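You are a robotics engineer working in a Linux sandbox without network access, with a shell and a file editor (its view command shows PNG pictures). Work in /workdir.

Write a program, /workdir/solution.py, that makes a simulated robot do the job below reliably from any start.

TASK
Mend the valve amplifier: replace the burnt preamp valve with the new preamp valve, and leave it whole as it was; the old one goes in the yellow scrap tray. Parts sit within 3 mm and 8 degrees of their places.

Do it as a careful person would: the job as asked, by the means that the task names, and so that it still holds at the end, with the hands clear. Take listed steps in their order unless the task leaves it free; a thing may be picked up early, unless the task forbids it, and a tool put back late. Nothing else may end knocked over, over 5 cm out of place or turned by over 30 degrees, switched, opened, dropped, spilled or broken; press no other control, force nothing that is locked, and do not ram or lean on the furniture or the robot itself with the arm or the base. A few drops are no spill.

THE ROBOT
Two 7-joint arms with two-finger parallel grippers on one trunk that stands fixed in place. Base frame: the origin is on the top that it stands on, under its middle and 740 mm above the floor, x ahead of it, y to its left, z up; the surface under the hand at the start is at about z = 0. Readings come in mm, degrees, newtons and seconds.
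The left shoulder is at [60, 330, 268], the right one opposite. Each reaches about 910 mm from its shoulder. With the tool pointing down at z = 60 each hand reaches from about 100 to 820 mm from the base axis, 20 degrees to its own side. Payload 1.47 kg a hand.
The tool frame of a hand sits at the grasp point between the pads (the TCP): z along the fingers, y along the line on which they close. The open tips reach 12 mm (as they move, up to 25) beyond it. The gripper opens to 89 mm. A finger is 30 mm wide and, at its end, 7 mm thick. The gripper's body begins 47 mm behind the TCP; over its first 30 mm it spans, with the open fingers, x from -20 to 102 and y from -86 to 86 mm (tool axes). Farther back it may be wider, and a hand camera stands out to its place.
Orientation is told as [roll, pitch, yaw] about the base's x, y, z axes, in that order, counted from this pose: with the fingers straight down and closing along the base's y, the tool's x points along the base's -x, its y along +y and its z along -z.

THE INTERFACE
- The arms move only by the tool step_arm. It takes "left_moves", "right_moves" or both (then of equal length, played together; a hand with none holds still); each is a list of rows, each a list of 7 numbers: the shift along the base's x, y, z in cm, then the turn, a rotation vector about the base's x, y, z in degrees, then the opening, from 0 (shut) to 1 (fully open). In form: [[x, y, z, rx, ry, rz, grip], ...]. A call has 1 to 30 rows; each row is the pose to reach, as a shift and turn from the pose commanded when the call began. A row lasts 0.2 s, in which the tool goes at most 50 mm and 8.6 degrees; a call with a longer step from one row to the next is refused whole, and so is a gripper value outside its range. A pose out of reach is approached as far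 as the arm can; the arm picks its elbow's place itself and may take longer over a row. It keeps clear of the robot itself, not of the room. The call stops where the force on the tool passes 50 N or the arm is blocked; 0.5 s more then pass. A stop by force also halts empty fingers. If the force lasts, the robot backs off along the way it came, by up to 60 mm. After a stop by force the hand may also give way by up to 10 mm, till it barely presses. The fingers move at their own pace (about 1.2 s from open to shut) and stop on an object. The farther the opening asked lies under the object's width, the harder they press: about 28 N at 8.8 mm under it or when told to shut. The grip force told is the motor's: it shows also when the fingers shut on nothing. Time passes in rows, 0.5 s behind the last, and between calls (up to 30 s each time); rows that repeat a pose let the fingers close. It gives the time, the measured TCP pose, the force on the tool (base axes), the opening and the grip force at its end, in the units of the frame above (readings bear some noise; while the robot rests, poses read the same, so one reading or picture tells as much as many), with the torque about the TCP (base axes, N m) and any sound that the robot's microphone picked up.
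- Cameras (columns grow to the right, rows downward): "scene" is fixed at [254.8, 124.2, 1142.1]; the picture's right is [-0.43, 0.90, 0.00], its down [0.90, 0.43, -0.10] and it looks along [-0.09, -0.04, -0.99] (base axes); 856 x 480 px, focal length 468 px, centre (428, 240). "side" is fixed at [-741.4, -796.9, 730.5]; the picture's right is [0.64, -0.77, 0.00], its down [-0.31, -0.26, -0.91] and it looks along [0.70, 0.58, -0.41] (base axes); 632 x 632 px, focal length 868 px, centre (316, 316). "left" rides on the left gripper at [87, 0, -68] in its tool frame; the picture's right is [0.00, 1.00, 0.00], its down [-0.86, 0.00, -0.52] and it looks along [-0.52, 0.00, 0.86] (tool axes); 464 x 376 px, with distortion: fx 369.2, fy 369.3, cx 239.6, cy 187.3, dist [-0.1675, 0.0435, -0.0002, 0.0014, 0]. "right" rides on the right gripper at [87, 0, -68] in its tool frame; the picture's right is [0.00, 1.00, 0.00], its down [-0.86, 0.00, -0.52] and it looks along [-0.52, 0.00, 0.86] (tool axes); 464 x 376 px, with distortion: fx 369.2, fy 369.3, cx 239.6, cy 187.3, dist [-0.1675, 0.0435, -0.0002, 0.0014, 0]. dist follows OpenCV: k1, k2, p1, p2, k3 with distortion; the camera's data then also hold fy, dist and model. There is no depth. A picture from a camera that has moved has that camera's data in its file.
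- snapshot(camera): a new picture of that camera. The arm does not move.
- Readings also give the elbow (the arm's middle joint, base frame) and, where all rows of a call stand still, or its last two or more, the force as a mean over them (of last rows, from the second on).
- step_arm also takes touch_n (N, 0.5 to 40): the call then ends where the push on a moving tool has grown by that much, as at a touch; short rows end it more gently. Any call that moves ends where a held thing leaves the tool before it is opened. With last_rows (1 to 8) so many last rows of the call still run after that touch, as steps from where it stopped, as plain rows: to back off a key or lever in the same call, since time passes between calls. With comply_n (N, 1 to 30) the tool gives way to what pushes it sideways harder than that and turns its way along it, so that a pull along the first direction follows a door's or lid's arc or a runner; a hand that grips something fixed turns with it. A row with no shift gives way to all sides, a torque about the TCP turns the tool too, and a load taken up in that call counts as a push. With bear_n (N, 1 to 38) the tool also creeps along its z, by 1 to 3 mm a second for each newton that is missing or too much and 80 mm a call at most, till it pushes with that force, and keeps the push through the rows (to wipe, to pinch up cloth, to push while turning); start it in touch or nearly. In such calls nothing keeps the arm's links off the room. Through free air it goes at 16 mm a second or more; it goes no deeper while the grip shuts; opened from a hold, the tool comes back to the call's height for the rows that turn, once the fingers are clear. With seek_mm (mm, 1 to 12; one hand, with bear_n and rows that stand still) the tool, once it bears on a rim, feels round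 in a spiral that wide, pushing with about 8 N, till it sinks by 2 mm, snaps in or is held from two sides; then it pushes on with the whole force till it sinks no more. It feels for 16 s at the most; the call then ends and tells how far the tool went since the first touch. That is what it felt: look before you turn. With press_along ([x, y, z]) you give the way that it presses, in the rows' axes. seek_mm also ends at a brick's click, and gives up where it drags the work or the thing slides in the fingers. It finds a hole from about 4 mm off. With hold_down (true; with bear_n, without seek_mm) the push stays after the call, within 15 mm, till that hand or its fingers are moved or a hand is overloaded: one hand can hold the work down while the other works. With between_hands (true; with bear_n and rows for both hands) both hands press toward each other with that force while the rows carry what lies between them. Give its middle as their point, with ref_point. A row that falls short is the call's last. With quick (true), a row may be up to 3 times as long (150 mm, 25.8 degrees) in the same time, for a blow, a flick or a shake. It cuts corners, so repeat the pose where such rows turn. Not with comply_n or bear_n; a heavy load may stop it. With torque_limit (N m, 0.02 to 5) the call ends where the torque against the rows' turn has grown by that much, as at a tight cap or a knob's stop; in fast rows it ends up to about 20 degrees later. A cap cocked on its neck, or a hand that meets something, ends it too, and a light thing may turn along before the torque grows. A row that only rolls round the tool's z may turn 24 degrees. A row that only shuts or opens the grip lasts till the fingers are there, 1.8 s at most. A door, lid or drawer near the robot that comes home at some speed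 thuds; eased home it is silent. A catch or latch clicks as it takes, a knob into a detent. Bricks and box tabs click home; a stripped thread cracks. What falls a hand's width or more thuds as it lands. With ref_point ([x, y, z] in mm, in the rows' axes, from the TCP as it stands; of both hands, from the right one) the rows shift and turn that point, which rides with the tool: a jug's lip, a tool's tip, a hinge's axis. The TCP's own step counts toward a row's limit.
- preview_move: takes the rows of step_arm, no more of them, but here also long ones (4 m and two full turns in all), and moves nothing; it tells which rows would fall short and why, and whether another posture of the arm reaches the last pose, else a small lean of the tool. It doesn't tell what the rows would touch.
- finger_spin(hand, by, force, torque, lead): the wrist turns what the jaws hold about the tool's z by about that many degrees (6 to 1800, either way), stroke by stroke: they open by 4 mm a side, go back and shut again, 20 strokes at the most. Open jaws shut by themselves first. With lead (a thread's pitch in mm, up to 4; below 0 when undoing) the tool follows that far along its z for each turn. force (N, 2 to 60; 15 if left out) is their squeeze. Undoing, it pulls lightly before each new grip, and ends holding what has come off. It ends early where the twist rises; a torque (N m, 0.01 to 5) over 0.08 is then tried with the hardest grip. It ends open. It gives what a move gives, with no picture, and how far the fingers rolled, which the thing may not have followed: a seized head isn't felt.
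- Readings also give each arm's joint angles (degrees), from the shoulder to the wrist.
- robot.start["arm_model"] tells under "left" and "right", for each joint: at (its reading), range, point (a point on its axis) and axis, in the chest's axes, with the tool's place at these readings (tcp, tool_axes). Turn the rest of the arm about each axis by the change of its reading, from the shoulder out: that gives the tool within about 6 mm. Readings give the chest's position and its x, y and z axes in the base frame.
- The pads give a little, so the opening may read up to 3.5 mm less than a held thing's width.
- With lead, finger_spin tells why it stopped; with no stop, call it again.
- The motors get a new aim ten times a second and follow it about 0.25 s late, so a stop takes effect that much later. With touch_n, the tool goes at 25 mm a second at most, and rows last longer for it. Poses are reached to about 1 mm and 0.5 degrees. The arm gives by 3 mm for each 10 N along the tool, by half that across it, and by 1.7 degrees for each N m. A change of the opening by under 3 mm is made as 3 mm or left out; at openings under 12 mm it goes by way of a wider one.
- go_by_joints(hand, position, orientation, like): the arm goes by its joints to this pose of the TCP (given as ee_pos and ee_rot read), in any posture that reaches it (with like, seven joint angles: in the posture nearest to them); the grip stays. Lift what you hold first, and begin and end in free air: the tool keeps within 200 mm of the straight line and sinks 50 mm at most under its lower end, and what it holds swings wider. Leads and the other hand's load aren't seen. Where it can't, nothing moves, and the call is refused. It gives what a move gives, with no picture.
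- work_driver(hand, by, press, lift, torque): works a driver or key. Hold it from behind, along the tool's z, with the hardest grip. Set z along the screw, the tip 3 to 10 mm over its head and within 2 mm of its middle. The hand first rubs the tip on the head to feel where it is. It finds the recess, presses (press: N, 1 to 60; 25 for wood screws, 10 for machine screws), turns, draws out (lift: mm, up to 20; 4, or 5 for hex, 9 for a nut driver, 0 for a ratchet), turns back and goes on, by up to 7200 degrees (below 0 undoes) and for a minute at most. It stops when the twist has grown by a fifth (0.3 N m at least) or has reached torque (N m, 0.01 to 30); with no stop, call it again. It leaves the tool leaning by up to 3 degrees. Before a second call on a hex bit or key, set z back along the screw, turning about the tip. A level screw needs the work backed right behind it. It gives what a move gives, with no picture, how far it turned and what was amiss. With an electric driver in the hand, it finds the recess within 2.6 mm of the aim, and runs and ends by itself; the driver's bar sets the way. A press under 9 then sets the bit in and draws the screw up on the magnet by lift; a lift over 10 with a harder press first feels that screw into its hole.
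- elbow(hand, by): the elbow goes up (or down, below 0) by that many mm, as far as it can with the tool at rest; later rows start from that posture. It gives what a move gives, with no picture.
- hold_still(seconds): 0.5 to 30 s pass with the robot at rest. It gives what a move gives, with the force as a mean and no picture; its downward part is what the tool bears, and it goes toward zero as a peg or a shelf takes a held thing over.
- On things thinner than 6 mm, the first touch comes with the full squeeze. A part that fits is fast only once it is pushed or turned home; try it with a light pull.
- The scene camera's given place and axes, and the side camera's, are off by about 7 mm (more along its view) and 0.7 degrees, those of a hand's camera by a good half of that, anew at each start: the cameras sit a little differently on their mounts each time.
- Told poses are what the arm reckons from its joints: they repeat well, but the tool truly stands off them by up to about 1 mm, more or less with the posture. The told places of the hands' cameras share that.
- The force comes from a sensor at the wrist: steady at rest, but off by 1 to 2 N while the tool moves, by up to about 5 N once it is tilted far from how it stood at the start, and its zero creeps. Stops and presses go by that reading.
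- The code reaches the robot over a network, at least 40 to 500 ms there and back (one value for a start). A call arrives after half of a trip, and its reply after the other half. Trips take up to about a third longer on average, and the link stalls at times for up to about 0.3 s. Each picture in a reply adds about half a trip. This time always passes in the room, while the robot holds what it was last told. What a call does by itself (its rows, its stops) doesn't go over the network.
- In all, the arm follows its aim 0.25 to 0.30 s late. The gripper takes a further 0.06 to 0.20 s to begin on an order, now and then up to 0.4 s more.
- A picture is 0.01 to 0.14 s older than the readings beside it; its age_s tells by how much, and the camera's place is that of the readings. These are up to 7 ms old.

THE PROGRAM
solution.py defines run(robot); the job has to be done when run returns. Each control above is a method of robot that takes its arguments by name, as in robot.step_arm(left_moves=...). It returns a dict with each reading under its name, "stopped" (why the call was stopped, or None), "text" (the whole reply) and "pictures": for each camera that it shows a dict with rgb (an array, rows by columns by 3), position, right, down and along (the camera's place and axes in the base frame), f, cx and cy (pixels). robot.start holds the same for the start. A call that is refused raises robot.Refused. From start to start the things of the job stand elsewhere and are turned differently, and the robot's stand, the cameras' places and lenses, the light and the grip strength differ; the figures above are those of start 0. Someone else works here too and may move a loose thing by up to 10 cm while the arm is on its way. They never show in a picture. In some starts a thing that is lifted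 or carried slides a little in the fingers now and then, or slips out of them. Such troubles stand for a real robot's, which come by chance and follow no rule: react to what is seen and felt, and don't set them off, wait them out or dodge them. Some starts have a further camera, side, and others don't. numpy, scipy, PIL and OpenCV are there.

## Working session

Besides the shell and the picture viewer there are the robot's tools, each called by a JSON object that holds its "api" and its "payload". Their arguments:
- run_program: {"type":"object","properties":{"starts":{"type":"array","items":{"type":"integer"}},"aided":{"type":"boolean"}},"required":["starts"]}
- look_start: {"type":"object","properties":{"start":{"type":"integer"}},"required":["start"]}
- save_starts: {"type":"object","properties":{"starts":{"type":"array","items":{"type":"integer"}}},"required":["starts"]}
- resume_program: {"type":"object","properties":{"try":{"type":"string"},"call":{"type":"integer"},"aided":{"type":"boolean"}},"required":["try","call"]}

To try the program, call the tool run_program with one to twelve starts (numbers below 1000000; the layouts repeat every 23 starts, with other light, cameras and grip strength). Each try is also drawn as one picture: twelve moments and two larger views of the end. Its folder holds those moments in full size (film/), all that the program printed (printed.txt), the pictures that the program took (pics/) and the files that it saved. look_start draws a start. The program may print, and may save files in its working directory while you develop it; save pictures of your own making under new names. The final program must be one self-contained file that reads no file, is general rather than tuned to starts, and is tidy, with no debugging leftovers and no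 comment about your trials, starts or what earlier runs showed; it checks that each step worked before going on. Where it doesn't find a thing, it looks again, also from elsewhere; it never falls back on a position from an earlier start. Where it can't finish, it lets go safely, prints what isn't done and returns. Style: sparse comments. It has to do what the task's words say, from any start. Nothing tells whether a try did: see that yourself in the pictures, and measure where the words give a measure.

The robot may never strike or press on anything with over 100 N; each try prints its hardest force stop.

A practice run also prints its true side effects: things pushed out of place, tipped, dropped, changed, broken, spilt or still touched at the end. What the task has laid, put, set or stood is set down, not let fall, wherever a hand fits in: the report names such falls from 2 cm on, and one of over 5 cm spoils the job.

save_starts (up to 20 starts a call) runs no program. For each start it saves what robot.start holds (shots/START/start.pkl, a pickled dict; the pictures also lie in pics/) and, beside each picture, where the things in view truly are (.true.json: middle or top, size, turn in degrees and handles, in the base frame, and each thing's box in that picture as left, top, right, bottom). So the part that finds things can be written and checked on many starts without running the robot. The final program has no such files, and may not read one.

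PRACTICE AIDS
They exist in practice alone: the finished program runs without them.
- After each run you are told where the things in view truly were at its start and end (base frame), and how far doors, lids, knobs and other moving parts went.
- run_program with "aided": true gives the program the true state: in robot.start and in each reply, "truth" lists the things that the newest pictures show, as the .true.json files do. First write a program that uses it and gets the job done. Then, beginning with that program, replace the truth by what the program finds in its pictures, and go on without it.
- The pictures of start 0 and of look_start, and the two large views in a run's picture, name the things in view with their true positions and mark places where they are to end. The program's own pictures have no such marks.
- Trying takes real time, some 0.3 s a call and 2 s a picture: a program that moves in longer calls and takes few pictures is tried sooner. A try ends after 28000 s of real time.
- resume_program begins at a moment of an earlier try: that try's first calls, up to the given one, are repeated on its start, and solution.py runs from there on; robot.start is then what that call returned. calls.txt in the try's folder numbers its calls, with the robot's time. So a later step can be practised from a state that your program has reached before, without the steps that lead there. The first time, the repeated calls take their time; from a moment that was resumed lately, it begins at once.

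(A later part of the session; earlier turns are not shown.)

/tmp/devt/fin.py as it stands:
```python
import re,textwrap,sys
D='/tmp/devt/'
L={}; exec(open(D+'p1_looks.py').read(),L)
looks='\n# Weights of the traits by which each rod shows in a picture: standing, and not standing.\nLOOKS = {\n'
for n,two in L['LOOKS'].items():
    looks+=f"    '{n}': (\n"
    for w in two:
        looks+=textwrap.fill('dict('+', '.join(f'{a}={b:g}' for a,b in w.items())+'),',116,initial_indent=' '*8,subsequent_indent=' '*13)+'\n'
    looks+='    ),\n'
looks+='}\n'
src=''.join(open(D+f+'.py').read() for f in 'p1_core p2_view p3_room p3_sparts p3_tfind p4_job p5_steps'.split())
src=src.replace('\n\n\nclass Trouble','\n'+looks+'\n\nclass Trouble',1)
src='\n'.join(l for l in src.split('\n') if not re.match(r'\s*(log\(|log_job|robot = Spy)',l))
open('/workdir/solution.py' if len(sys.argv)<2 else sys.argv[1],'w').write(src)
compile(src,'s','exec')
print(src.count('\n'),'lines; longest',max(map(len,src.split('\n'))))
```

{"api": "run_program", "payload": {"starts": [283,286,287,289,290,293,306,307,308,309,310,311], "aided": true}}

```text
start 283: the program ran to its end; ended at 154 s after 88 calls; force stops 0; side effects: none; picture: runs/048_start283/film.png
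truly, at the start (base frame, mm): new preamp valve middle [67.0, -219.0, 39.0], turned -20.0 degrees; power valve middle [135.0, 20.0, 100.0], turned -90.0 degrees; rectifier valve middle [135.0, -36.0, 96.0], turned -90.0 degrees; valve shield middle [135.0, 76.0, 89.0], turned -90.0 degrees; valve cage middle [135.0, 20.0, 115.0], turned -90.0 degrees; yellow scrap tray top [265.0, -332.0, 4.0], turned 90.0 degrees; amplifier leaflet middle [456.0, 154.0, 133.0], turned -69.0 degrees; blue mini plug middle [374.0, -152.0, 5.0], turned 90.0 degrees; blue harness lead middle [449.0, -170.0, 2.0]; blue mini plug middle [374.0, -222.0, 5.0], turned 90.0 degrees; blue mini plug middle [374.0, -258.0, 5.0], turned 90.0 degrees; blue mini plug middle [374.0, -188.0, 5.0], turned 90.0 degrees; blue mini plug middle [374.0, -292.0, 5.0], turned 90.0 degrees; yellow scrap tray middle [265.0, -332.0, 13.0], turned -90.0 degrees; blue mini plug middle [374.0, -328.0, 5.0], turned 90.0 degrees; valve amplifier middle [158.0, 20.0, 59.0], turned -90.0 degrees
truly, at the end (base frame, mm): new preamp valve middle [67.0, -219.0, 39.0], turned -20.0 degrees; power valve middle [135.0, 20.0, 100.0], turned -90.0 degrees; rectifier valve middle [135.0, -36.0, 96.0], turned -90.0 degrees; valve shield middle [135.0, 76.0, 89.0], turned -90.0 degrees; valve cage middle [135.0, 20.0, 115.0], turned -90.0 degrees; yellow scrap tray top [265.0, -332.0, 4.0], turned 90.0 degrees; valve amplifier middle [158.0, 20.0, 59.0], turned -90.0 degrees; spare valve board middle [102.0, -213.0, 11.0], turned -92.0 degrees; amplifier leaflet middle [456.0, 154.0, 133.0], turned -69.0 degrees; blue mini plug middle [374.0, -152.0, 5.0], turned 90.0 degrees; blue mini plug middle [374.0, -188.0,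 5.0], turned 90.0 degrees
Trouble: the arm was stopped on its way.
The amplifier is mended.

start 286: the program ran to its end; ended at 155 s after 79 calls; force stops 0; side effects: none; picture: runs/048_start286/film.png
truly, at the start (base frame, mm): new preamp valve middle [43.0, -174.0, 27.0], turned 100.0 degrees; valve cage middle [135.0, 70.0, 115.0], turned -90.0 degrees; yellow scrap tray top [265.0, -282.0, 4.0], turned 90.0 degrees; amplifier leaflet middle [445.0, 136.0, 133.0], turned -90.0 degrees; valve amplifier middle [158.0, 70.0, 59.0], turned -90.0 degrees; blue mini plug middle [374.0, -138.0, 5.0], turned 90.0 degrees; blue mini plug middle [374.0, -102.0, 5.0], turned 90.0 degrees; blue mini plug middle [374.0, -172.0, 5.0], turned 90.0 degrees; blue mini plug middle [374.0, -208.0, 5.0], turned 90.0 degrees; blue harness lead middle [449.0, -119.0, 2.0]; blue mini plug middle [374.0, -242.0, 5.0], turned 90.0 degrees; blue harness lead middle [449.0, -189.0, 2.0]; blue mini plug middle [374.0, -278.0, 5.0], turned 90.0 degrees; blue harness lead middle [449.0, -259.0, 2.0]; yellow scrap tray middle [265.0, -282.0, 13.0], turned -90.0 degrees
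truly, at the end (base frame, mm): new preamp valve middle [43.0, -174.0, 27.0], turned 100.0 degrees; valve cage middle [135.0, 70.0, 115.0], turned -90.0 degrees; yellow scrap tray top [265.0, -282.0, 4.0], turned 90.0 degrees; valve amplifier middle [158.0, 70.0, 59.0], turned -90.0 degrees; amplifier leaflet middle [445.0, 136.0, 133.0], turned -90.0 degrees; spare valve board middle [98.0, -213.0, 11.0], turned -103.0 degrees; blue mini plug middle [374.0, -138.0, 5.0], turned 90.0 degrees
Trouble: the arm was stopped on its way.
The amplifier is mended.

start 287: the program ran to its end; ended at 149 s after 92 calls; force stops 0; side effects: none; picture: runs/048_start287/film.png
truly, at the start (base frame, mm): new preamp valve middle [158.0, -254.0, 39.0], turned 90.0 degrees; valve cage middle [135.0, 20.0, 115.0], turned -90.0 degrees; yellow scrap tray top [265.0, -332.0, 4.0], turned 90.0 degrees; amplifier leaflet middle [452.0, 173.0, 133.0], turned -104.0 degrees; valve amplifier middle [158.0, 20.0, 59.0], turned -90.0 degrees; blue mini plug middle [374.0, -152.0, 5.0], turned 90.0 degrees; blue harness lead middle [449.0, -170.0, 2.0]; blue mini plug middle [374.0, -188.0, 5.0], turned 90.0 degrees; blue mini plug middle [374.0, -222.0, 5.0], turned 90.0 degrees; blue harness lead middle [449.0, -240.0, 2.0]; blue mini plug middle [374.0, -328.0, 5.0], turned 90.0 degrees; blue mini plug middle [374.0, -292.0, 5.0], turned 90.0 degrees; blue mini plug middle [374.0, -258.0, 5.0], turned 90.0 degrees; yellow scrap tray middle [265.0, -332.0, 13.0], turned -90.0 degrees; blue harness lead middle [449.0, -310.0, 2.0]
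truly, at the end (base frame, mm): new preamp valve middle [158.0, -254.0, 39.0], turned 90.0 degrees; valve cage middle [135.0, 20.0, 115.0], turned -90.0 degrees; yellow scrap tray top [265.0, -332.0, 4.0], turned 90.0 degrees; valve amplifier middle [158.0, 20.0, 59.0], turned -90.0 degrees; spare valve board middle [124.0, -209.0, 11.0], turned -83.0 degrees; amplifier leaflet middle [452.0, 173.0, 133.0], turned -104.0 degrees; blue mini plug middle [374.0, -152.0, 5.0], turned 90.0 degrees; blue mini plug middle [374.0, -188.0, 5.0], turned 90.0 degrees
Trouble: the cage did not come up.
Trouble: the cage did not come up.
The amplifier is mended.

start 289: the program ran to its end; ended at 302 s after 150 calls; force stops 0; side effects: none; picture: runs/048_start289/film.png
truly, at the start (base frame, mm): new preamp valve middle [120.0, -114.0, 39.0], turned -14.0 degrees; valve cage middle [135.0, 70.0, 115.0], turned -90.0 degrees; yellow scrap tray top [265.0, -282.0, 4.0], turned 90.0 degrees; amplifier leaflet middle [458.0, 159.0, 133.0], turned -72.0 degrees; valve amplifier middle [158.0, 70.0, 59.0], turned -90.0 degrees
truly, at the end (base frame, mm): new preamp valve middle [120.0, -114.0, 39.0], turned -14.0 degrees; valve cage middle [135.0, 70.0, 115.0], turned -90.0 degrees; yellow scrap tray top [265.0, -282.0, 4.0], turned 90.0 degrees; valve amplifier middle [158.0, 70.0, 59.0], turned -90.0 degrees; spare valve board middle [94.0, -155.0, 11.0], turned -86.0 degrees; amplifier leaflet middle [465.0, 160.0, 133.0], turned -73.0 degrees; blue mini plug middle [374.0, -102.0, 5.0], turned 90.0 degrees; blue mini plug middle [374.0, -138.0, 5.0], turned 90.0 degrees
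Trouble: the arm was stopped on its way.
The amplifier is mended.

start 290: the program ran to its end; ended at 174 s after 85 calls; force stops 0; side effects: none; picture: runs/048_start290/film.png
truly, at the start (base frame, mm): new preamp valve middle [117.0, -235.0, 39.0], turned 1.0 degrees; power valve middle [135.0, 20.0, 100.0], turned -90.0 degrees; rectifier valve middle [135.0, -36.0, 96.0], turned -90.0 degrees; valve shield middle [135.0, 76.0, 89.0], turned -90.0 degrees; valve cage middle [135.0, 20.0, 115.0], turned -90.0 degrees; yellow scrap tray top [265.0, -332.0, 4.0], turned 90.0 degrees; amplifier leaflet middle [447.0, 83.0, 133.0], turned -87.0 degrees; blue mini plug middle [374.0, -292.0, 5.0], turned 90.0 degrees; blue mini plug middle [374.0, -258.0, 5.0], turned 90.0 degrees; blue mini plug middle [374.0, -328.0, 5.0], turned 90.0 degrees; blue mini plug middle [374.0, -222.0, 5.0], turned 90.0 degrees; blue mini plug middle [374.0, -188.0, 5.0], turned 90.0 degrees; blue harness lead middle [449.0, -309.0, 2.0]; blue harness lead middle [449.0, -239.0, 2.0]; yellow scrap tray middle [265.0, -332.0, 13.0], turned -90.0 degrees; blue mini plug middle [374.0, -152.0, 5.0], turned 90.0 degrees
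truly, at the end (base frame, mm): new preamp valve middle [117.0, -235.0, 39.0], turned 1.0 degrees; power valve middle [135.0, 20.0, 100.0], turned -90.0 degrees; rectifier valve middle [135.0, -36.0, 96.0], turned -90.0 degrees; valve shield middle [135.0, 76.0, 89.0], turned -90.0 degrees; valve cage middle [135.0, 20.0, 115.0], turned -90.0 degrees; yellow scrap tray top [265.0, -332.0, 4.0], turned 90.0 degrees; valve amplifier middle [158.0, 20.0, 59.0], turned -90.0 degrees; spare valve board middle [113.0, -206.0, 11.0], turned -97.0 degrees; amplifier leaflet middle [447.0, 83.0, 133.0], turned -87.0 degrees; blue mini plug middle [374.0, -152.0, 5.0], turned 90.0 degrees; blue mini plug middle [374.0, -188.0, 5.0], turned 90.0 degrees
Trouble: the cage slipped out.
The amplifier is mended.

start 293: the program ran to its end; ended at 209 s after 125 calls; force stops 0; side effects: none; picture: runs/048_start293/film.png
truly, at the start (base frame, mm): new preamp valve middle [131.0, -238.0, 39.0], turned 111.0 degrees; valve cage middle [135.0, 20.0, 115.0], turned -90.0 degrees; yellow scrap tray top [265.0, -332.0, 4.0], turned 90.0 degrees; amplifier leaflet middle [445.0, 134.0, 133.0], turned -94.0 degrees; yellow scrap tray middle [265.0, -332.0, 13.0], turned -90.0 degrees; blue mini plug middle [374.0, -258.0, 5.0], turned 90.0 degrees; blue mini plug middle [374.0, -292.0, 5.0], turned 90.0 degrees
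truly, at the end (base frame, mm): new preamp valve middle [131.0, -238.0, 39.0], turned 111.0 degrees; valve cage middle [135.0, 20.0, 115.0], turned -90.0 degrees; yellow scrap tray top [265.0, -332.0, 4.0], turned 90.0 degrees; valve amplifier middle [158.0, 20.0, 59.0], turned -90.0 degrees; spare valve board middle [116.0, -203.0, 11.0], turned -80.0 degrees; amplifier leaflet middle [445.0, 134.0, 133.0], turned -94.0 degrees; blue mini plug middle [374.0, -152.0, 5.0], turned 90.0 degrees; blue mini plug middle [374.0, -188.0, 5.0], turned 90.0 degrees
Trouble: the arm was stopped on its way.
Trouble: the arm was stopped on its way.
The amplifier is mended.

start 306: the program ran to its end; ended at 254 s after 147 calls; force stops 0; side effects: none; picture: runs/048_start306/film.png
truly, at the start (base frame, mm): new preamp valve middle [67.0, -219.0, 39.0], turned -20.0 degrees; power valve middle [135.0, 20.0, 100.0], turned -90.0 degrees; rectifier valve middle [135.0, -36.0, 96.0], turned -90.0 degrees; valve shield middle [135.0, 76.0, 89.0], turned -90.0 degrees; valve cage middle [135.0, 20.0, 115.0], turned -90.0 degrees; yellow scrap tray top [265.0, -332.0, 4.0], turned 90.0 degrees; amplifier leaflet middle [456.0, 154.0, 133.0], turned -69.0 degrees; valve amplifier middle [158.0, 20.0, 59.0], turned -90.0 degrees; blue mini plug middle [374.0, -152.0, 5.0], turned 90.0 degrees; blue mini plug middle [374.0, -222.0, 5.0], turned 90.0 degrees; blue mini plug middle [374.0, -258.0, 5.0], turned 90.0 degrees; blue mini plug middle [374.0, -188.0, 5.0], turned 90.0 degrees; blue mini plug middle [374.0, -292.0, 5.0], turned 90.0 degrees; yellow scrap tray middle [265.0, -332.0, 13.0], turned -90.0 degrees; blue mini plug middle [374.0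, -328.0, 5.0], turned 90.0 degrees; blue harness lead middle [449.0, -239.0, 2.0]
truly, at the end (base frame, mm): new preamp valve middle [67.0, -219.0, 39.0], turned -20.0 degrees; power valve middle [135.0, 20.0, 100.0], turned -90.0 degrees; rectifier valve middle [135.0, -36.0, 96.0], turned -90.0 degrees; valve shield middle [135.0, 76.0, 89.0], turned -90.0 degrees; valve cage middle [135.0, 20.0, 115.0], turned -90.0 degrees; yellow scrap tray top [265.0, -332.0, 4.0], turned 90.0 degrees; valve amplifier middle [158.0, 20.0, 59.0], turned -90.0 degrees; spare valve board middle [102.0, -213.0, 11.0], turned -92.0 degrees; amplifier leaflet middle [456.0, 154.0, 133.0], turned -69.0 degrees; blue mini plug middle [374.0, -152.0, 5.0], turned 90.0 degrees; blue mini plug middle [374.0, -188.0, 5.0], turned 90.0 degrees
Trouble: the arm was stopped on its way.
The amplifier is mended.

start 307: the program ran to its end; ended at 163 s after 87 calls; force stops 0; side effects: none; picture: runs/048_start307/film.png
truly, at the start (base frame, mm): new preamp valve middle [145.0, -181.0, 39.0], turned 73.0 degrees; valve shield middle [135.0, 76.0, 89.0], turned -90.0 degrees; valve cage middle [135.0, 20.0, 115.0], turned -90.0 degrees; yellow scrap tray top [265.0, -332.0, 4.0], turned 90.0 degrees; amplifier leaflet middle [449.0, 138.0, 133.0], turned -91.0 degrees; valve amplifier middle [158.0, 20.0, 59.0], turned -90.0 degrees; blue mini plug middle [374.0, -292.0, 5.0], turned 90.0 degrees; blue mini plug middle [374.0, -328.0, 5.0], turned 90.0 degrees; blue mini plug middle [374.0, -258.0, 5.0], turned 90.0 degrees; blue mini plug middle [374.0, -152.0, 5.0], turned 90.0 degrees; blue mini plug middle [374.0, -222.0, 5.0], turned 90.0 degrees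; yellow scrap tray middle [265.0, -332.0, 13.0], turned -90.0 degrees; blue harness lead middle [449.0, -309.0, 2.0]; blue mini plug middle [374.0, -188.0, 5.0], turned 90.0 degrees; blue harness lead middle [449.0, -239.0, 2.0]; blue harness lead middle [449.0, -169.0, 2.0]
truly, at the end (base frame, mm): new preamp valve middle [145.0, -181.0, 39.0], turned 73.0 degrees; valve shield middle [135.0, 76.0, 89.0], turned -90.0 degrees; valve cage middle [135.0, 20.0, 115.0], turned -90.0 degrees; yellow scrap tray top [265.0, -332.0, 4.0], turned 90.0 degrees; valve amplifier middle [158.0, 20.0, 59.0], turned -90.0 degrees; spare valve board middle [106.0, -206.0, 11.0], turned -91.0 degrees; amplifier leaflet middle [449.0, 138.0, 133.0], turned -91.0 degrees; blue mini plug middle [374.0, -152.0, 5.0], turned 90.0 degrees; blue mini plug middle [374.0, -188.0, 5.0], turned 90.0 degrees
Trouble: the arm was stopped on its way.
The amplifier is mended.

start 308: the program ran to its end; ended at 126 s after 78 calls; force stops 0; side effects: none; picture: runs/048_start308/film.png
truly, at the start (base frame, mm): new preamp valve middle [69.0, -158.0, 39.0], turned 141.0 degrees; power valve middle [135.0, 20.0, 100.0], turned -90.0 degrees; rectifier valve middle [135.0, -36.0, 96.0], turned -90.0 degrees; valve shield middle [135.0, 76.0, 89.0], turned -90.0 degrees; valve cage middle [135.0, 20.0, 115.0], turned -90.0 degrees; yellow scrap tray top [265.0, -332.0, 4.0], turned 90.0 degrees; amplifier leaflet middle [462.0, 165.0, 133.0], turned -102.0 degrees; blue mini plug middle [374.0, -328.0, 5.0], turned 90.0 degrees; blue mini plug middle [374.0, -292.0, 5.0], turned 90.0 degrees; yellow scrap tray middle [265.0, -332.0, 13.0], turned -90.0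 degrees; blue mini plug middle [374.0, -258.0, 5.0], turned 90.0 degrees; blue mini plug middle [374.0, -222.0, 5.0], turned 90.0 degrees; blue harness lead middle [449.0, -309.0, 2.0]; blue mini plug middle [374.0, -188.0, 5.0], turned 90.0 degrees; blue harness lead middle [449.0, -239.0, 2.0]; blue mini plug middle [374.0, -152.0, 5.0], turned 90.0 degrees
truly, at the end (base frame, mm): new preamp valve middle [69.0, -158.0, 39.0], turned 141.0 degrees; power valve middle [135.0, 20.0, 100.0], turned -90.0 degrees; rectifier valve middle [135.0, -36.0, 96.0], turned -90.0 degrees; valve shield middle [135.0, 76.0, 89.0], turned -90.0 degrees; valve cage middle [135.0, 20.0, 115.0], turned -90.0 degrees; yellow scrap tray top [265.0, -332.0, 4.0], turned 90.0 degrees; valve amplifier middle [158.0, 20.0, 59.0], turned -90.0 degrees; spare valve board middle [96.0, -199.0, 11.0], turned -93.0 degrees; amplifier leaflet middle [462.0, 165.0, 133.0], turned -102.0 degrees; blue mini plug middle [374.0, -152.0, 5.0], turned 90.0 degrees; blue mini plug middle [374.0, -188.0, 5.0], turned 90.0 degrees
Trouble: the arm was stopped on its way.
The amplifier is mended.

start 309: the program ran to its end; ended at 150 s after 85 calls; force stops 0; side effects: none; picture: runs/048_start309/film.png
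truly, at the start (base frame, mm): new preamp valve middle [43.0, -174.0, 27.0], turned 100.0 degrees; valve cage middle [135.0, 70.0, 115.0], turned -90.0 degrees; yellow scrap tray top [265.0, -282.0, 4.0], turned 90.0 degrees; amplifier leaflet middle [445.0, 136.0, 133.0], turned -90.0 degrees; blue mini plug middle [374.0, -172.0, 5.0], turned 90.0 degrees; blue mini plug middle [374.0, -208.0, 5.0], turned 90.0 degrees; blue mini plug middle [374.0, -138.0, 5.0], turned 90.0 degrees; blue mini plug middle [374.0, -242.0, 5.0], turned 90.0 degrees; blue mini plug middle [374.0, -102.0, 5.0], turned 90.0 degrees; blue mini plug middle [374.0, -278.0, 5.0], turned 90.0 degrees; blue harness lead middle [449.0, -189.0, 2.0]; blue harness lead middle [449.0, -119.0, 2.0]; yellow scrap tray middle [265.0, -282.0, 13.0], turned -90.0 degrees; blue harness lead middle [449.0, -259.0, 2.0]; valve amplifier middle [158.0, 70.0, 59.0], turned -90.0 degrees; spare valve board middle [98.0, -213.0, 11.0], turned -103.0 degrees
truly, at the end (base frame, mm): new preamp valve middle [43.0, -174.0, 27.0], turned 100.0 degrees; valve cage middle [135.0, 70.0, 115.0], turned -90.0 degrees; yellow scrap tray top [265.0, -282.0, 4.0], turned 90.0 degrees; valve amplifier middle [158.0, 70.0, 59.0], turned -90.0 degrees; amplifier leaflet middle [445.0, 136.0, 133.0], turned -90.0 degrees; spare valve board middle [98.0, -213.0, 11.0], turned -103.0 degrees; blue mini plug middle [374.0, -102.0, 5.0], turned 90.0 degrees; blue mini plug middle [374.0, -138.0, 5.0], turned 90.0 degrees
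Trouble: the cage slipped out.
The amplifier is mended.

start 310: the program ran to its end; ended at 142 s after 76 calls; force stops 0; side effects: none; picture: runs/048_start310/film.png
truly, at the start (base frame, mm): new preamp valve middle [159.0, -254.0, 39.0], turned 90.0 degrees; power valve middle [135.0, 20.0, 100.0], turned -90.0 degrees; rectifier valve middle [135.0, -36.0, 96.0], turned -90.0 degrees; valve shield middle [135.0, 76.0, 89.0], turned -90.0 degrees; valve cage middle [135.0, 20.0, 115.0], turned -90.0 degrees; yellow scrap tray top [265.0, -332.0, 4.0], turned 90.0 degrees; blue mini plug middle [374.0, -292.0, 5.0], turned 90.0 degrees; blue mini plug middle [374.0, -258.0, 5.0], turned 90.0 degrees; blue mini plug middle [374.0, -328.0, 5.0], turned 90.0 degrees; blue mini plug middle [374.0, -222.0, 5.0], turned 90.0 degrees; yellow scrap tray middle [265.0, -332.0, 13.0], turned -90.0 degrees; blue harness lead middle [449.0, -309.0, 2.0]; blue mini plug middle [374.0, -188.0, 5.0], turned 90.0 degrees; blue harness lead middle [449.0, -239.0, 2.0]; blue mini plug middle [374.0, -152.0, 5.0], turned 90.0 degrees; amplifier leaflet middle [451.0, 173.0, 133.0], turned -104.0 degrees
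truly, at the end (base frame, mm): new preamp valve middle [159.0, -254.0, 39.0], turned 90.0 degrees; power valve middle [135.0, 20.0, 100.0], turned -90.0 degrees; rectifier valve middle [135.0, -36.0, 96.0], turned -90.0 degrees; valve shield middle [135.0, 76.0, 89.0], turned -90.0 degrees; valve cage middle [135.0, 20.0, 115.0], turned -90.0 degrees; yellow scrap tray top [265.0, -332.0, 4.0], turned 90.0 degrees; valve amplifier middle [158.0, 20.0, 59.0], turned -90.0 degrees; spare valve board middle [124.0, -209.0, 11.0], turned -83.0 degrees; amplifier leaflet middle [451.0, 173.0, 133.0], turned -104.0 degrees; blue mini plug middle [374.0, -152.0, 5.0], turned 90.0 degrees; blue mini plug middle [374.0, -188.0, 5.0], turned 90.0 degrees
Trouble: the cage did not come up.
The amplifier is mended.

start 311: the program ran to its end; ended at 166 s after 102 calls; force stops 0; side effects: none; picture: runs/048_start311/film.png
truly, at the start (base frame, mm): new preamp valve middle [143.0, -159.0, 27.0], turned 72.0 degrees; power valve middle [135.0, 20.0, 100.0], turned -90.0 degrees; rectifier valve middle [135.0, -36.0, 96.0], turned -90.0 degrees; valve shield middle [135.0, 76.0, 89.0], turned -90.0 degrees; valve cage middle [135.0, 20.0, 115.0], turned -90.0 degrees; yellow scrap tray top [265.0, -332.0, 4.0], turned 90.0 degrees; amplifier leaflet middle [447.0, 134.0, 133.0], turned -90.0 degrees; blue mini plug middle [374.0, -258.0, 5.0], turned 90.0 degrees; blue mini plug middle [374.0, -222.0, 5.0], turned 90.0 degrees; blue mini plug middle [374.0, -292.0, 5.0], turned 90.0 degrees; blue mini plug middle [374.0, -188.0, 5.0], turned 90.0 degrees; blue mini plug middle [374.0, -328.0, 5.0], turned 90.0 degrees; blue harness lead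 middle [449.0, -239.0, 2.0]; blue harness lead middle [449.0, -309.0, 2.0]; blue mini plug middle [374.0, -152.0, 5.0], turned 90.0 degrees; valve amplifier middle [158.0, 20.0, 59.0], turned -90.0 degrees
truly, at the end (base frame, mm): new preamp valve middle [143.0, -159.0, 27.0], turned 72.0 degrees; power valve middle [135.0, 20.0, 101.0], turned -90.0 degrees; rectifier valve middle [133.0, -37.0, 97.0], turned -90.0 degrees; valve shield middle [135.0, 76.0, 90.0], turned -84.0 degrees; valve cage middle [135.0, 20.0, 115.0], turned -90.0 degrees; yellow scrap tray top [265.0, -332.0, 4.0], turned 90.0 degrees; valve amplifier middle [158.0, 20.0, 59.0], turned -90.0 degrees; spare valve board middle [88.0, -187.0, 11.0], turned -88.0 degrees; amplifier leaflet middle [447.0, 134.0, 133.0], turned -90.0 degrees; blue mini plug middle [374.0, -152.0, 5.0], turned 90.0 degrees; blue mini plug middle [374.0, -188.0, 5.0], turned 90.0 degrees
Trouble: the arm was stopped on its way.
The amplifier is mended.
```

```bash
cd /workdir/dev; ls; cat mk.sh; cat fin.py; wc -l p*.py; cat /workdir/runs/048_start311/log.txt | cut -c1-220 | tail -80
```

```text
a1.py
a2.py
a3.py
a4.py
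a5.py
arm.py
base.py
cagesets.py
cam.py
cases.py
cs.pkl
dbg.py
ds.py
e1.py
e2.py
e3.py
e4.py
e5.py
fin.py
hook_cage.py
hook_drop.py
hook_flip.py
hook_topple.py
kin.py
labels.py
lg.sh
ls.sh
mk.sh
mont.py
old
p1_core.py
p1_looks.py
p2_view.py
p3_room.py
p3_sparts.py
p3_tfind.py
p3_ucage.py
p4_job.py
p5_steps.py
q.py
res.sh
rodlab.py
signs.py
signs2.py
sub.py
summ.py
t_cage.py
t_cf.py
t_cf2.py
t_cf3.py
t_clut.py
t_cs.py
t_fit.py
t_flip.py
t_gauge.py
t_gauge2.py
t_gauge3.py
t_gauge4.py
t_l5.py
t_map.py
t_mc.py
t_mc2.py
t_mc3.py
t_mount.py
t_mouth.py
t_mouth2.py
t_opt.py
t_pitch.py
t_reach.py
t_side.py
t_stripe.py
t_up.py
t_yaw.py
train1.py
train2.py
train_s.py
#!/bin/bash
cd /workdir/dev; cat p1_*.py p2_view.py p3_*.py p4_job.py p5_steps.py dbg.py $1 > ../solution.py; python3 -m py_compile ../solution.py
import re,textwrap,sys
D='/workdir/dev/'
L={}; exec(open(D+'p1_looks.py').read(),L)
looks='\n# Weights of the traits by which each rod shows in a picture: standing, and not standing.\nLOOKS = {\n'
for n,two in L['LOOKS'].items():
    looks+=f"    '{n}': (\n"
    for w in two:
        looks+=textwrap.fill('dict('+', '.join(f'{a}={b:g}' for a,b in w.items())+'),',116,initial_indent=' '*8,subsequent_indent=' '*13)+'\n'
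    looks+='    ),\n'
looks+='}\n'
src=''.join(open(D+f+'.py').read() for f in 'p1_core p2_view p3_room p3_sparts p3_tfind p3_ucage p4_job p5_steps'.split())
src=src.replace('\n\n\nclass Trouble','\n'+looks+'\n\nclass Trouble',1)
src='\n'.join(l for l in src.split('\n') if not re.match(r'\s*(log\(|log_job|robot = Spy)',l))
open('/workdir/solution.py' if len(sys.argv)<2 else sys.argv[1],'w').write(src)
compile(src,'s','exec')
print(src.count('\n'),'lines; longest',max(map(len,src.split('\n'))))
  207 p1_core.py
    9 p1_looks.py
  166 p2_view.py
   90 p3_room.py
  202 p3_sparts.py
  155 p3_tfind.py
   54 p3_ucage.py
  297 p4_job.py
  394 p5_steps.py
 1574 total
38 snap cage_far
40 step l t 58.0 [71.2, 153.4, 374.2] [0.1, 0.1, -15.0] F [0.7, -0.5, 0.4] M [0.08, 0.09, 0.01] w 88.8 J [133, -63, -18, 133, -17, 108, -75]  
41 snap cage_far
handle 0 0.43850774 [42. 72.  0.]
refit cage 3 [-0.25 -6.41  0.   -0.   -0.   -9.45] 0.15 | T [82.0, 69.0, 121.0] -78.0 59
handle 60.0 0.6153792 [51. 63.  0.]
refit cage 3 [-0.64 -2.84  0.   -0.   -0.    0.67] 0.18 | T [82.0, 69.0, 121.0] -78.0 59
found [ 83.33  69.63 123.15] [-0.82 -0.14  0.55] 1.54 | T [82.0, 69.0, 121.0] -78.0 59
refit cage 3 [-2.31 -1.77 -5.13  1.59 -1.7   0.33] 0.63 | T [82.0, 69.0, 121.0] -78.0 59
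43 step l t 65.4 [110.9, 143.6, 430.2] [0.0, -0.1, -39.9] F [0.1, -0.5, 0.3] M [0.07, 0.02, 0.01] w 88.8 J [144, -61, -22, 118, -23, 118, -98]  
44 snap cage_near
46 step l t 67.8 [-56.9, 146.7, 366.2] [-0.1, 0.1, -30.0] F [0.3, -0.4, 0.5] M [0.06, 0.06, 0.0] w 88.8 J [143, -51, -10, 133, -8, 97, -74]  
47 snap cage_near
49 step l t 71.9 [43.0, -85.2, 365.9] [0.0, -0.3, 75.2] F [0.5, -0.5, 0.4] M [0.07, 0.08, 0.01] w 88.8 J [120, -12, -24, 106, -5, 85, -7]  
50 snap cage_near
handle 0 0.43392035 [51. 54.  0.]
refit cage 6 [ 2.54  3.69 -0.    0.    0.    4.12] 0.15 | T [82.0, 69.0, 121.0] -78.0 59
handle 60.0 0.5585837 [42. 69.  0.]
refit cage 6 [ 4.35 -5.53 -0.   -0.   -0.   -5.33] 0.21 | T [82.0, 69.0, 121.0] -78.0 59
found [ 80.74  69.39 119.99] [-0.85 -0.15  0.5 ] 1.4 | T [82.0, 69.0, 121.0] -78.0 59
51 step l t 82.8 [43.0, -85.1, 365.8] [0.1, -0.3, 75.2] F [0.7, -0.5, 0.3] M [0.08, 0.12, 0.01] w 68.1 J [120, -12, -24, 106, -5, 85, -7]  
53 step l t 87.3 [36.1, 62.9, 202.0] [2.8, 0.1, -168.4] F [0.4, -0.6, 0.4] M [0.09, 0.07, 0.01] w 68.1 J [95, -43, 0, 157, 0, 62, 107]  
grasp 250.3 68 [ 36.24  62.3  160.04] [   0.7    -4.15 -168.36] 42.0
54 snap cage_over
55 step l t 88.4 [36.2, 62.8, 202.3] [2.8, 0.1, -168.4] F [0.4, -0.4, 0.4] M [0.06, 0.07, 0.01] w 68.1 J [95, -43, 0, 157, 0, 62, 107]  
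56 step l t 91.0 [36.2, 62.1, 159.6] [2.7, 0.1, -168.4] F [0.4, -0.5, 0.3] M [0.06, 0.08, 0.01] w 68.1 J [94, -39, 0, 163, 0, 53, 107] {'touch_n': 4} 
57 step l t 92.9 [36.2, 61.7, 159.9] [2.8, 0.1, -168.4] F [0.4, -0.4, 0.6] M [0.08, 0.09, 0.01] w 52.2 J [94, -39, 0, 163, 0, 53, 107]  
58 step l t 97.0 [36.8, 62.5, 259.8] [2.8, 0.1, -168.4] F [0.4, -0.5, -2.7] M [0.05, 0.21, 0.01] w 52.2 J [95, -44, 0, 149, 0, 73, 107]  
60 step l t 102.7 [236.6, 606.7, 343.9] [0.0, 0.1, -33.5] F [0.7, -0.8, -2.7] M [0.03, -0.01, 0.01] w 52.2 J [28, -61, -46, 121, -41, 106, 134]  
61 elbo l t 104.4 [236.6, 606.6, 343.8] [0.0, 0.1, -33.5] F [0.3, -0.5, -2.8] M [0.0, -0.05, 0.01] w 52.2 J [-31, -31, -19, 125, -9, 85, 99] {'by': 120} 
63 step l t 107.2 [236.4, 607.0, 313.7] [-0.3, -59.6, -33.2] F [0.4, -0.9, -1.8] M [0.06, 0.21, 0.06] w 52.2 J [-19, -30, -61, 130, 30, 86, 66]  
64 elbo l t 108.4 [236.1, 606.9, 313.7] [-0.6, -59.9, -32.8] F [0.6, -0.8, -1.9] M [0.05, 0.21, 0.05] w 52.2 J [-41, -17, -45, 129, 39, 94, 56] {'by': 120} ['left hand out of reach, approached as far as the arm can: row 
66 step l t 110.5 [236.3, 607.1, 139.5] [-0.4, -60.0, -33.2] F [0.6, -0.9, -1.8] M [0.07, 0.24, 0.04] w 52.2 J [-40, 9, -49, 137, 51, 87, 26]  
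67 step l t 113.1 [236.6, 607.0, 116.0] [-0.4, -60.0, -33.2] F [0.8, -1.2, -2.0] M [0.07, 0.23, 0.06] w 52.2 J [-42, 14, -47, 137, 54, 87, 21] {'touch_n': 2} ["stopped in row 10 (left hand): the force on the tool changed
68 step l t 114.3 [236.6, 607.1, 116.0] [-0.4, -60.0, -33.2] F [0.7, -1.2, 0.9] M [0.05, 0.19, 0.06] w 63.6 J [-42, 14, -47, 137, 54, 87, 21]  
69 step l t 115.8 [236.3, 606.8, 157.5] [-0.4, -60.0, -33.2] F [0.8, -0.9, 1.0] M [0.04, 0.2, 0.03] w 63.6 J [-40, 5, -49, 137, 49, 87, 29]  
70 step l t 117.0 [236.3, 606.8, 157.5] [-0.4, -60.0, -33.2] F [0.7, -0.9, 1.0] M [0.04, 0.19, 0.03] w 88.4 J [-40, 5, -49, 137, 49, 87, 29]  
71 elbo l t 117.9 [236.3, 606.8, 157.5] [-0.4, -60.0, -33.2] F [0.7, -1.0, 0.9] M [0.04, 0.18, 0.04] w 88.4 J [-40, 5, -49, 137, 49, 87, 29] {'by': 120} ['left hand out of reach, approached as far as the arm can: row 1']
73 step l t 121.4 [196.2, 477.8, 375.1] [0.1, 0.2, 10.2] F [0.6, -0.5, 0.2] M [0.08, 0.11, 0.0] w 88.4 J [-61, -52, 6, 132, 5, 100, 134]  
74 snap cage_far
76 step l t 123.2 [143.7, 624.9, 374.4] [0.0, -0.1, -14.8] F [0.6, -0.7, 0.2] M [0.1, 0.09, 0.0] w 88.4 J [-56, -33, -11, 122, -6, 90, 98]  
77 snap cage_far
79 step l t 127.4 [297.6, 691.8, 375.6] [0.0, -0.2, -119.9] F [0.4, -0.6, 0.1] M [0.09, 0.07, 0.01] w 88.4 J [-32, -8, -21, 101, -3, 86, 6]  
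80 snap cage_far
handle 0 0.8465963 [246. 600.   0.]
refit cage 3 [ 0.72  1.6   0.   -0.    0.    0.92] 0.79 | T [247.0, 601.0, 55.0] 57.0 0
handle 60.0 0.24491292 [222. 576.   0.]
refit cage 3 [ 4.19  5.58  0.   -0.    0.   -1.02] 0.15 | T [247.0, 601.0, 55.0] 57.0 0
81 step l t 130.8 [297.4, 691.7, 375.5] [0.0, -0.2, -119.9] F [0.4, -0.7, 0.1] M [0.11, 0.07, 0.01] w 30.3 J [-32, -8, -21, 101, -3, 86, 6]  
83 step l t 133.5 [245.9, 601.2, 157.0] [0.0, -0.1, -123.0] F [0.6, -0.7, 0.4] M [0.11, 0.1, 0.01] w 30.3 J [-34, -23, -20, 150, -10, 51, 9]  
grasp 0.0 30 [246.72 601.6  116.  ] [  -0.     -0.   -123.08] 42.0
84 snap cage_over
refit cage 1 [-0.34 -0.63 -0.    0.   -0.    0.  ] 0.99 | T [247.0, 601.0, 55.0] 57.0 0
85 step l t 134.6 [247.1, 601.7, 157.3] [0.1, -0.1, -123.0] F [0.7, -0.7, 0.2] M [0.1, 0.12, 0.01] w 30.3 J [-34, -23, -20, 150, -10, 51, 9]  
86 step l t 137.2 [246.7, 600.7, 116.4] [0.1, -0.1, -123.0] F [0.5, -0.8, 0.1] M [0.12, 0.09, 0.01] w 30.3 J [-33, -18, -22, 154, -9, 43, 9] {'touch_n': 4} 
87 step l t 138.6 [246.6, 600.7, 116.4] [0.0, -0.1, -123.0] F [-0.2, -0.6, 0.0] M [0.16, 0.05, 0.0] w 11.8 J [-34, -18, -22, 154, -9, 43, 9]  
88 snap cage_grip
refit cage 1 [-0.18  0.27  0.   -0.    0.   -0.09] 0.66 | T [247.0, 601.0, 55.0] 57.0 0
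89 step l t 141.1 [246.7, 600.5, 142.4] [0.1, -0.1, -123.0] F [0.6, -0.7, -3.2] M [0.09, 0.1, 0.0] w 11.8 J [-34, -21, -21, 152, -10, 48, 9]  
91 step l t 146.8 [201.6, 116.2, 259.6] [-0.1, -0.1, 124.7] F [0.7, -0.4, -3.0] M [0.06, 0.11, 0.01] w 11.8 J [26, -49, 22, 148, 16, 79, -16]  
92 step l t 148.7 [135.7, 19.8, 276.7] [-0.1, 0.0, 90.1] F [0.4, -0.5, -3.1] M [0.08, 0.08, 0.01] w 11.8 J [38, -37, 29, 137, 17, 76, -31]  
93 snap cage_up
refit cage 1 [-0.2   0.   -0.02 -0.01  0.18 -0.17] 0.64 | T [135.0, 20.0, 215.0] -90.0 0
refit cage 1 [-0.45 -0.    0.12 -0.04  0.31 -0.15] 0.64 | T [135.0, 20.0, 215.0] -90.0 0
refit cage 1 [-0.47 -0.    0.13 -0.02  0.33 -0.14] 0.64 | T [135.0, 20.0, 215.0] -90.0 0
refit cage 1 [ 0.    0.15  2.36 -0.92  1.96 -0.64] 0.26 | T [135.0, 20.0, 215.0] -90.0 0
refit cage 1 [ 0.75  0.03 13.18 -0.15  0.98  0.64] 0.09 | T [135.0, 20.0, 215.0] -90.0 0
refit cage 1 [-0.32 -0.07 12.65  0.34  4.59  1.53] 0.16 | T [135.0, 20.0, 215.0] -90.0 0
refit cage 1 [-0.45 -0.    0.12 -0.04  0.3  -0.15] 0.64 | T [135.0, 20.0, 215.0] -90.0 0
94 step l t 150.5 [135.8, 20.2, 266.8] [-0.2, 0.0, 90.2] F [0.5, -0.9, -2.8] M [0.14, 0.09, 0.0] w 11.8 J [38, -37, 30, 138, 18, 75, -31]  
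95 step l t 155.5 [134.9, 19.8, 200.5] [-0.1, -0.1, 90.2] F [0.3, -0.5, -2.7] M [0.08, 0.05, 0.0] w 11.8 J [39, -34, 33, 147, 20, 63, -31] {'touch_n': 4} 
96 step l t 157.3 [135.3, 19.7, 188.3] [-0.2, 0.0, 90.2] F [0.4, -0.5, -3.0] M [0.07, 0.06, 0.0] w 11.8 J [39, -33, 34, 148, 20, 61, -30] {'touch_n': 4} ["stopped in row 6 (left hand): the force on the tool changed by as
97 step l t 159.9 [135.0, 20.0, 176.3] [-0.1, -0.2, 90.1] F [-2.0, 8.7, 15.8] M [0.32, 0.2, -0.03] w 11.8 J [39, -32, 35, 150, 20, 58, -30] {'bear_n': 22} ['heard: snap']
98 step l t 160.9 [135.0, 20.0, 176.3] [-0.1, -0.2, 90.1] F [-0.2, 3.4, 5.0] M [0.2, 0.14, -0.03] w 11.8 J [39, -32, 35, 150, 20, 58, -30]  
99 step l t 162.5 [135.0, 20.0, 176.3] [-0.1, -0.1, 90.1] F [0.5, -0.4, 0.0] M [0.05, 0.09, 0.0] w 25.5 J [39, -32, 35, 150, 20, 58, -30]  
100 step l t 164.1 [135.2, 20.0, 215.7] [-0.2, -0.1, 90.1] F [0.6, -0.5, 0.0] M [0.06, 0.11, 0.0] w 25.5 J [39, -34, 32, 145, 19, 66, -30]  
101 snap cage_home
refit cage 1 [-0.05  0.29  0.08 -0.   -0.    0.23] 0.92 | T [135.0, 20.0, 115.0] -90.0 0
off [-0.05  0.29  0.08] 0.23 0.92 | T [135.0, 20.0, 115.0] -90.0 0
102 step l t 165.8 [135.2, 20.0, 320.5] [-0.2, -0.1, 90.2] F [0.7, -0.4, -0.2] M [0.05, 0.12, -0.01] w 25.5 J [38, -36, 27, 129, 15, 83, -30]  
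```

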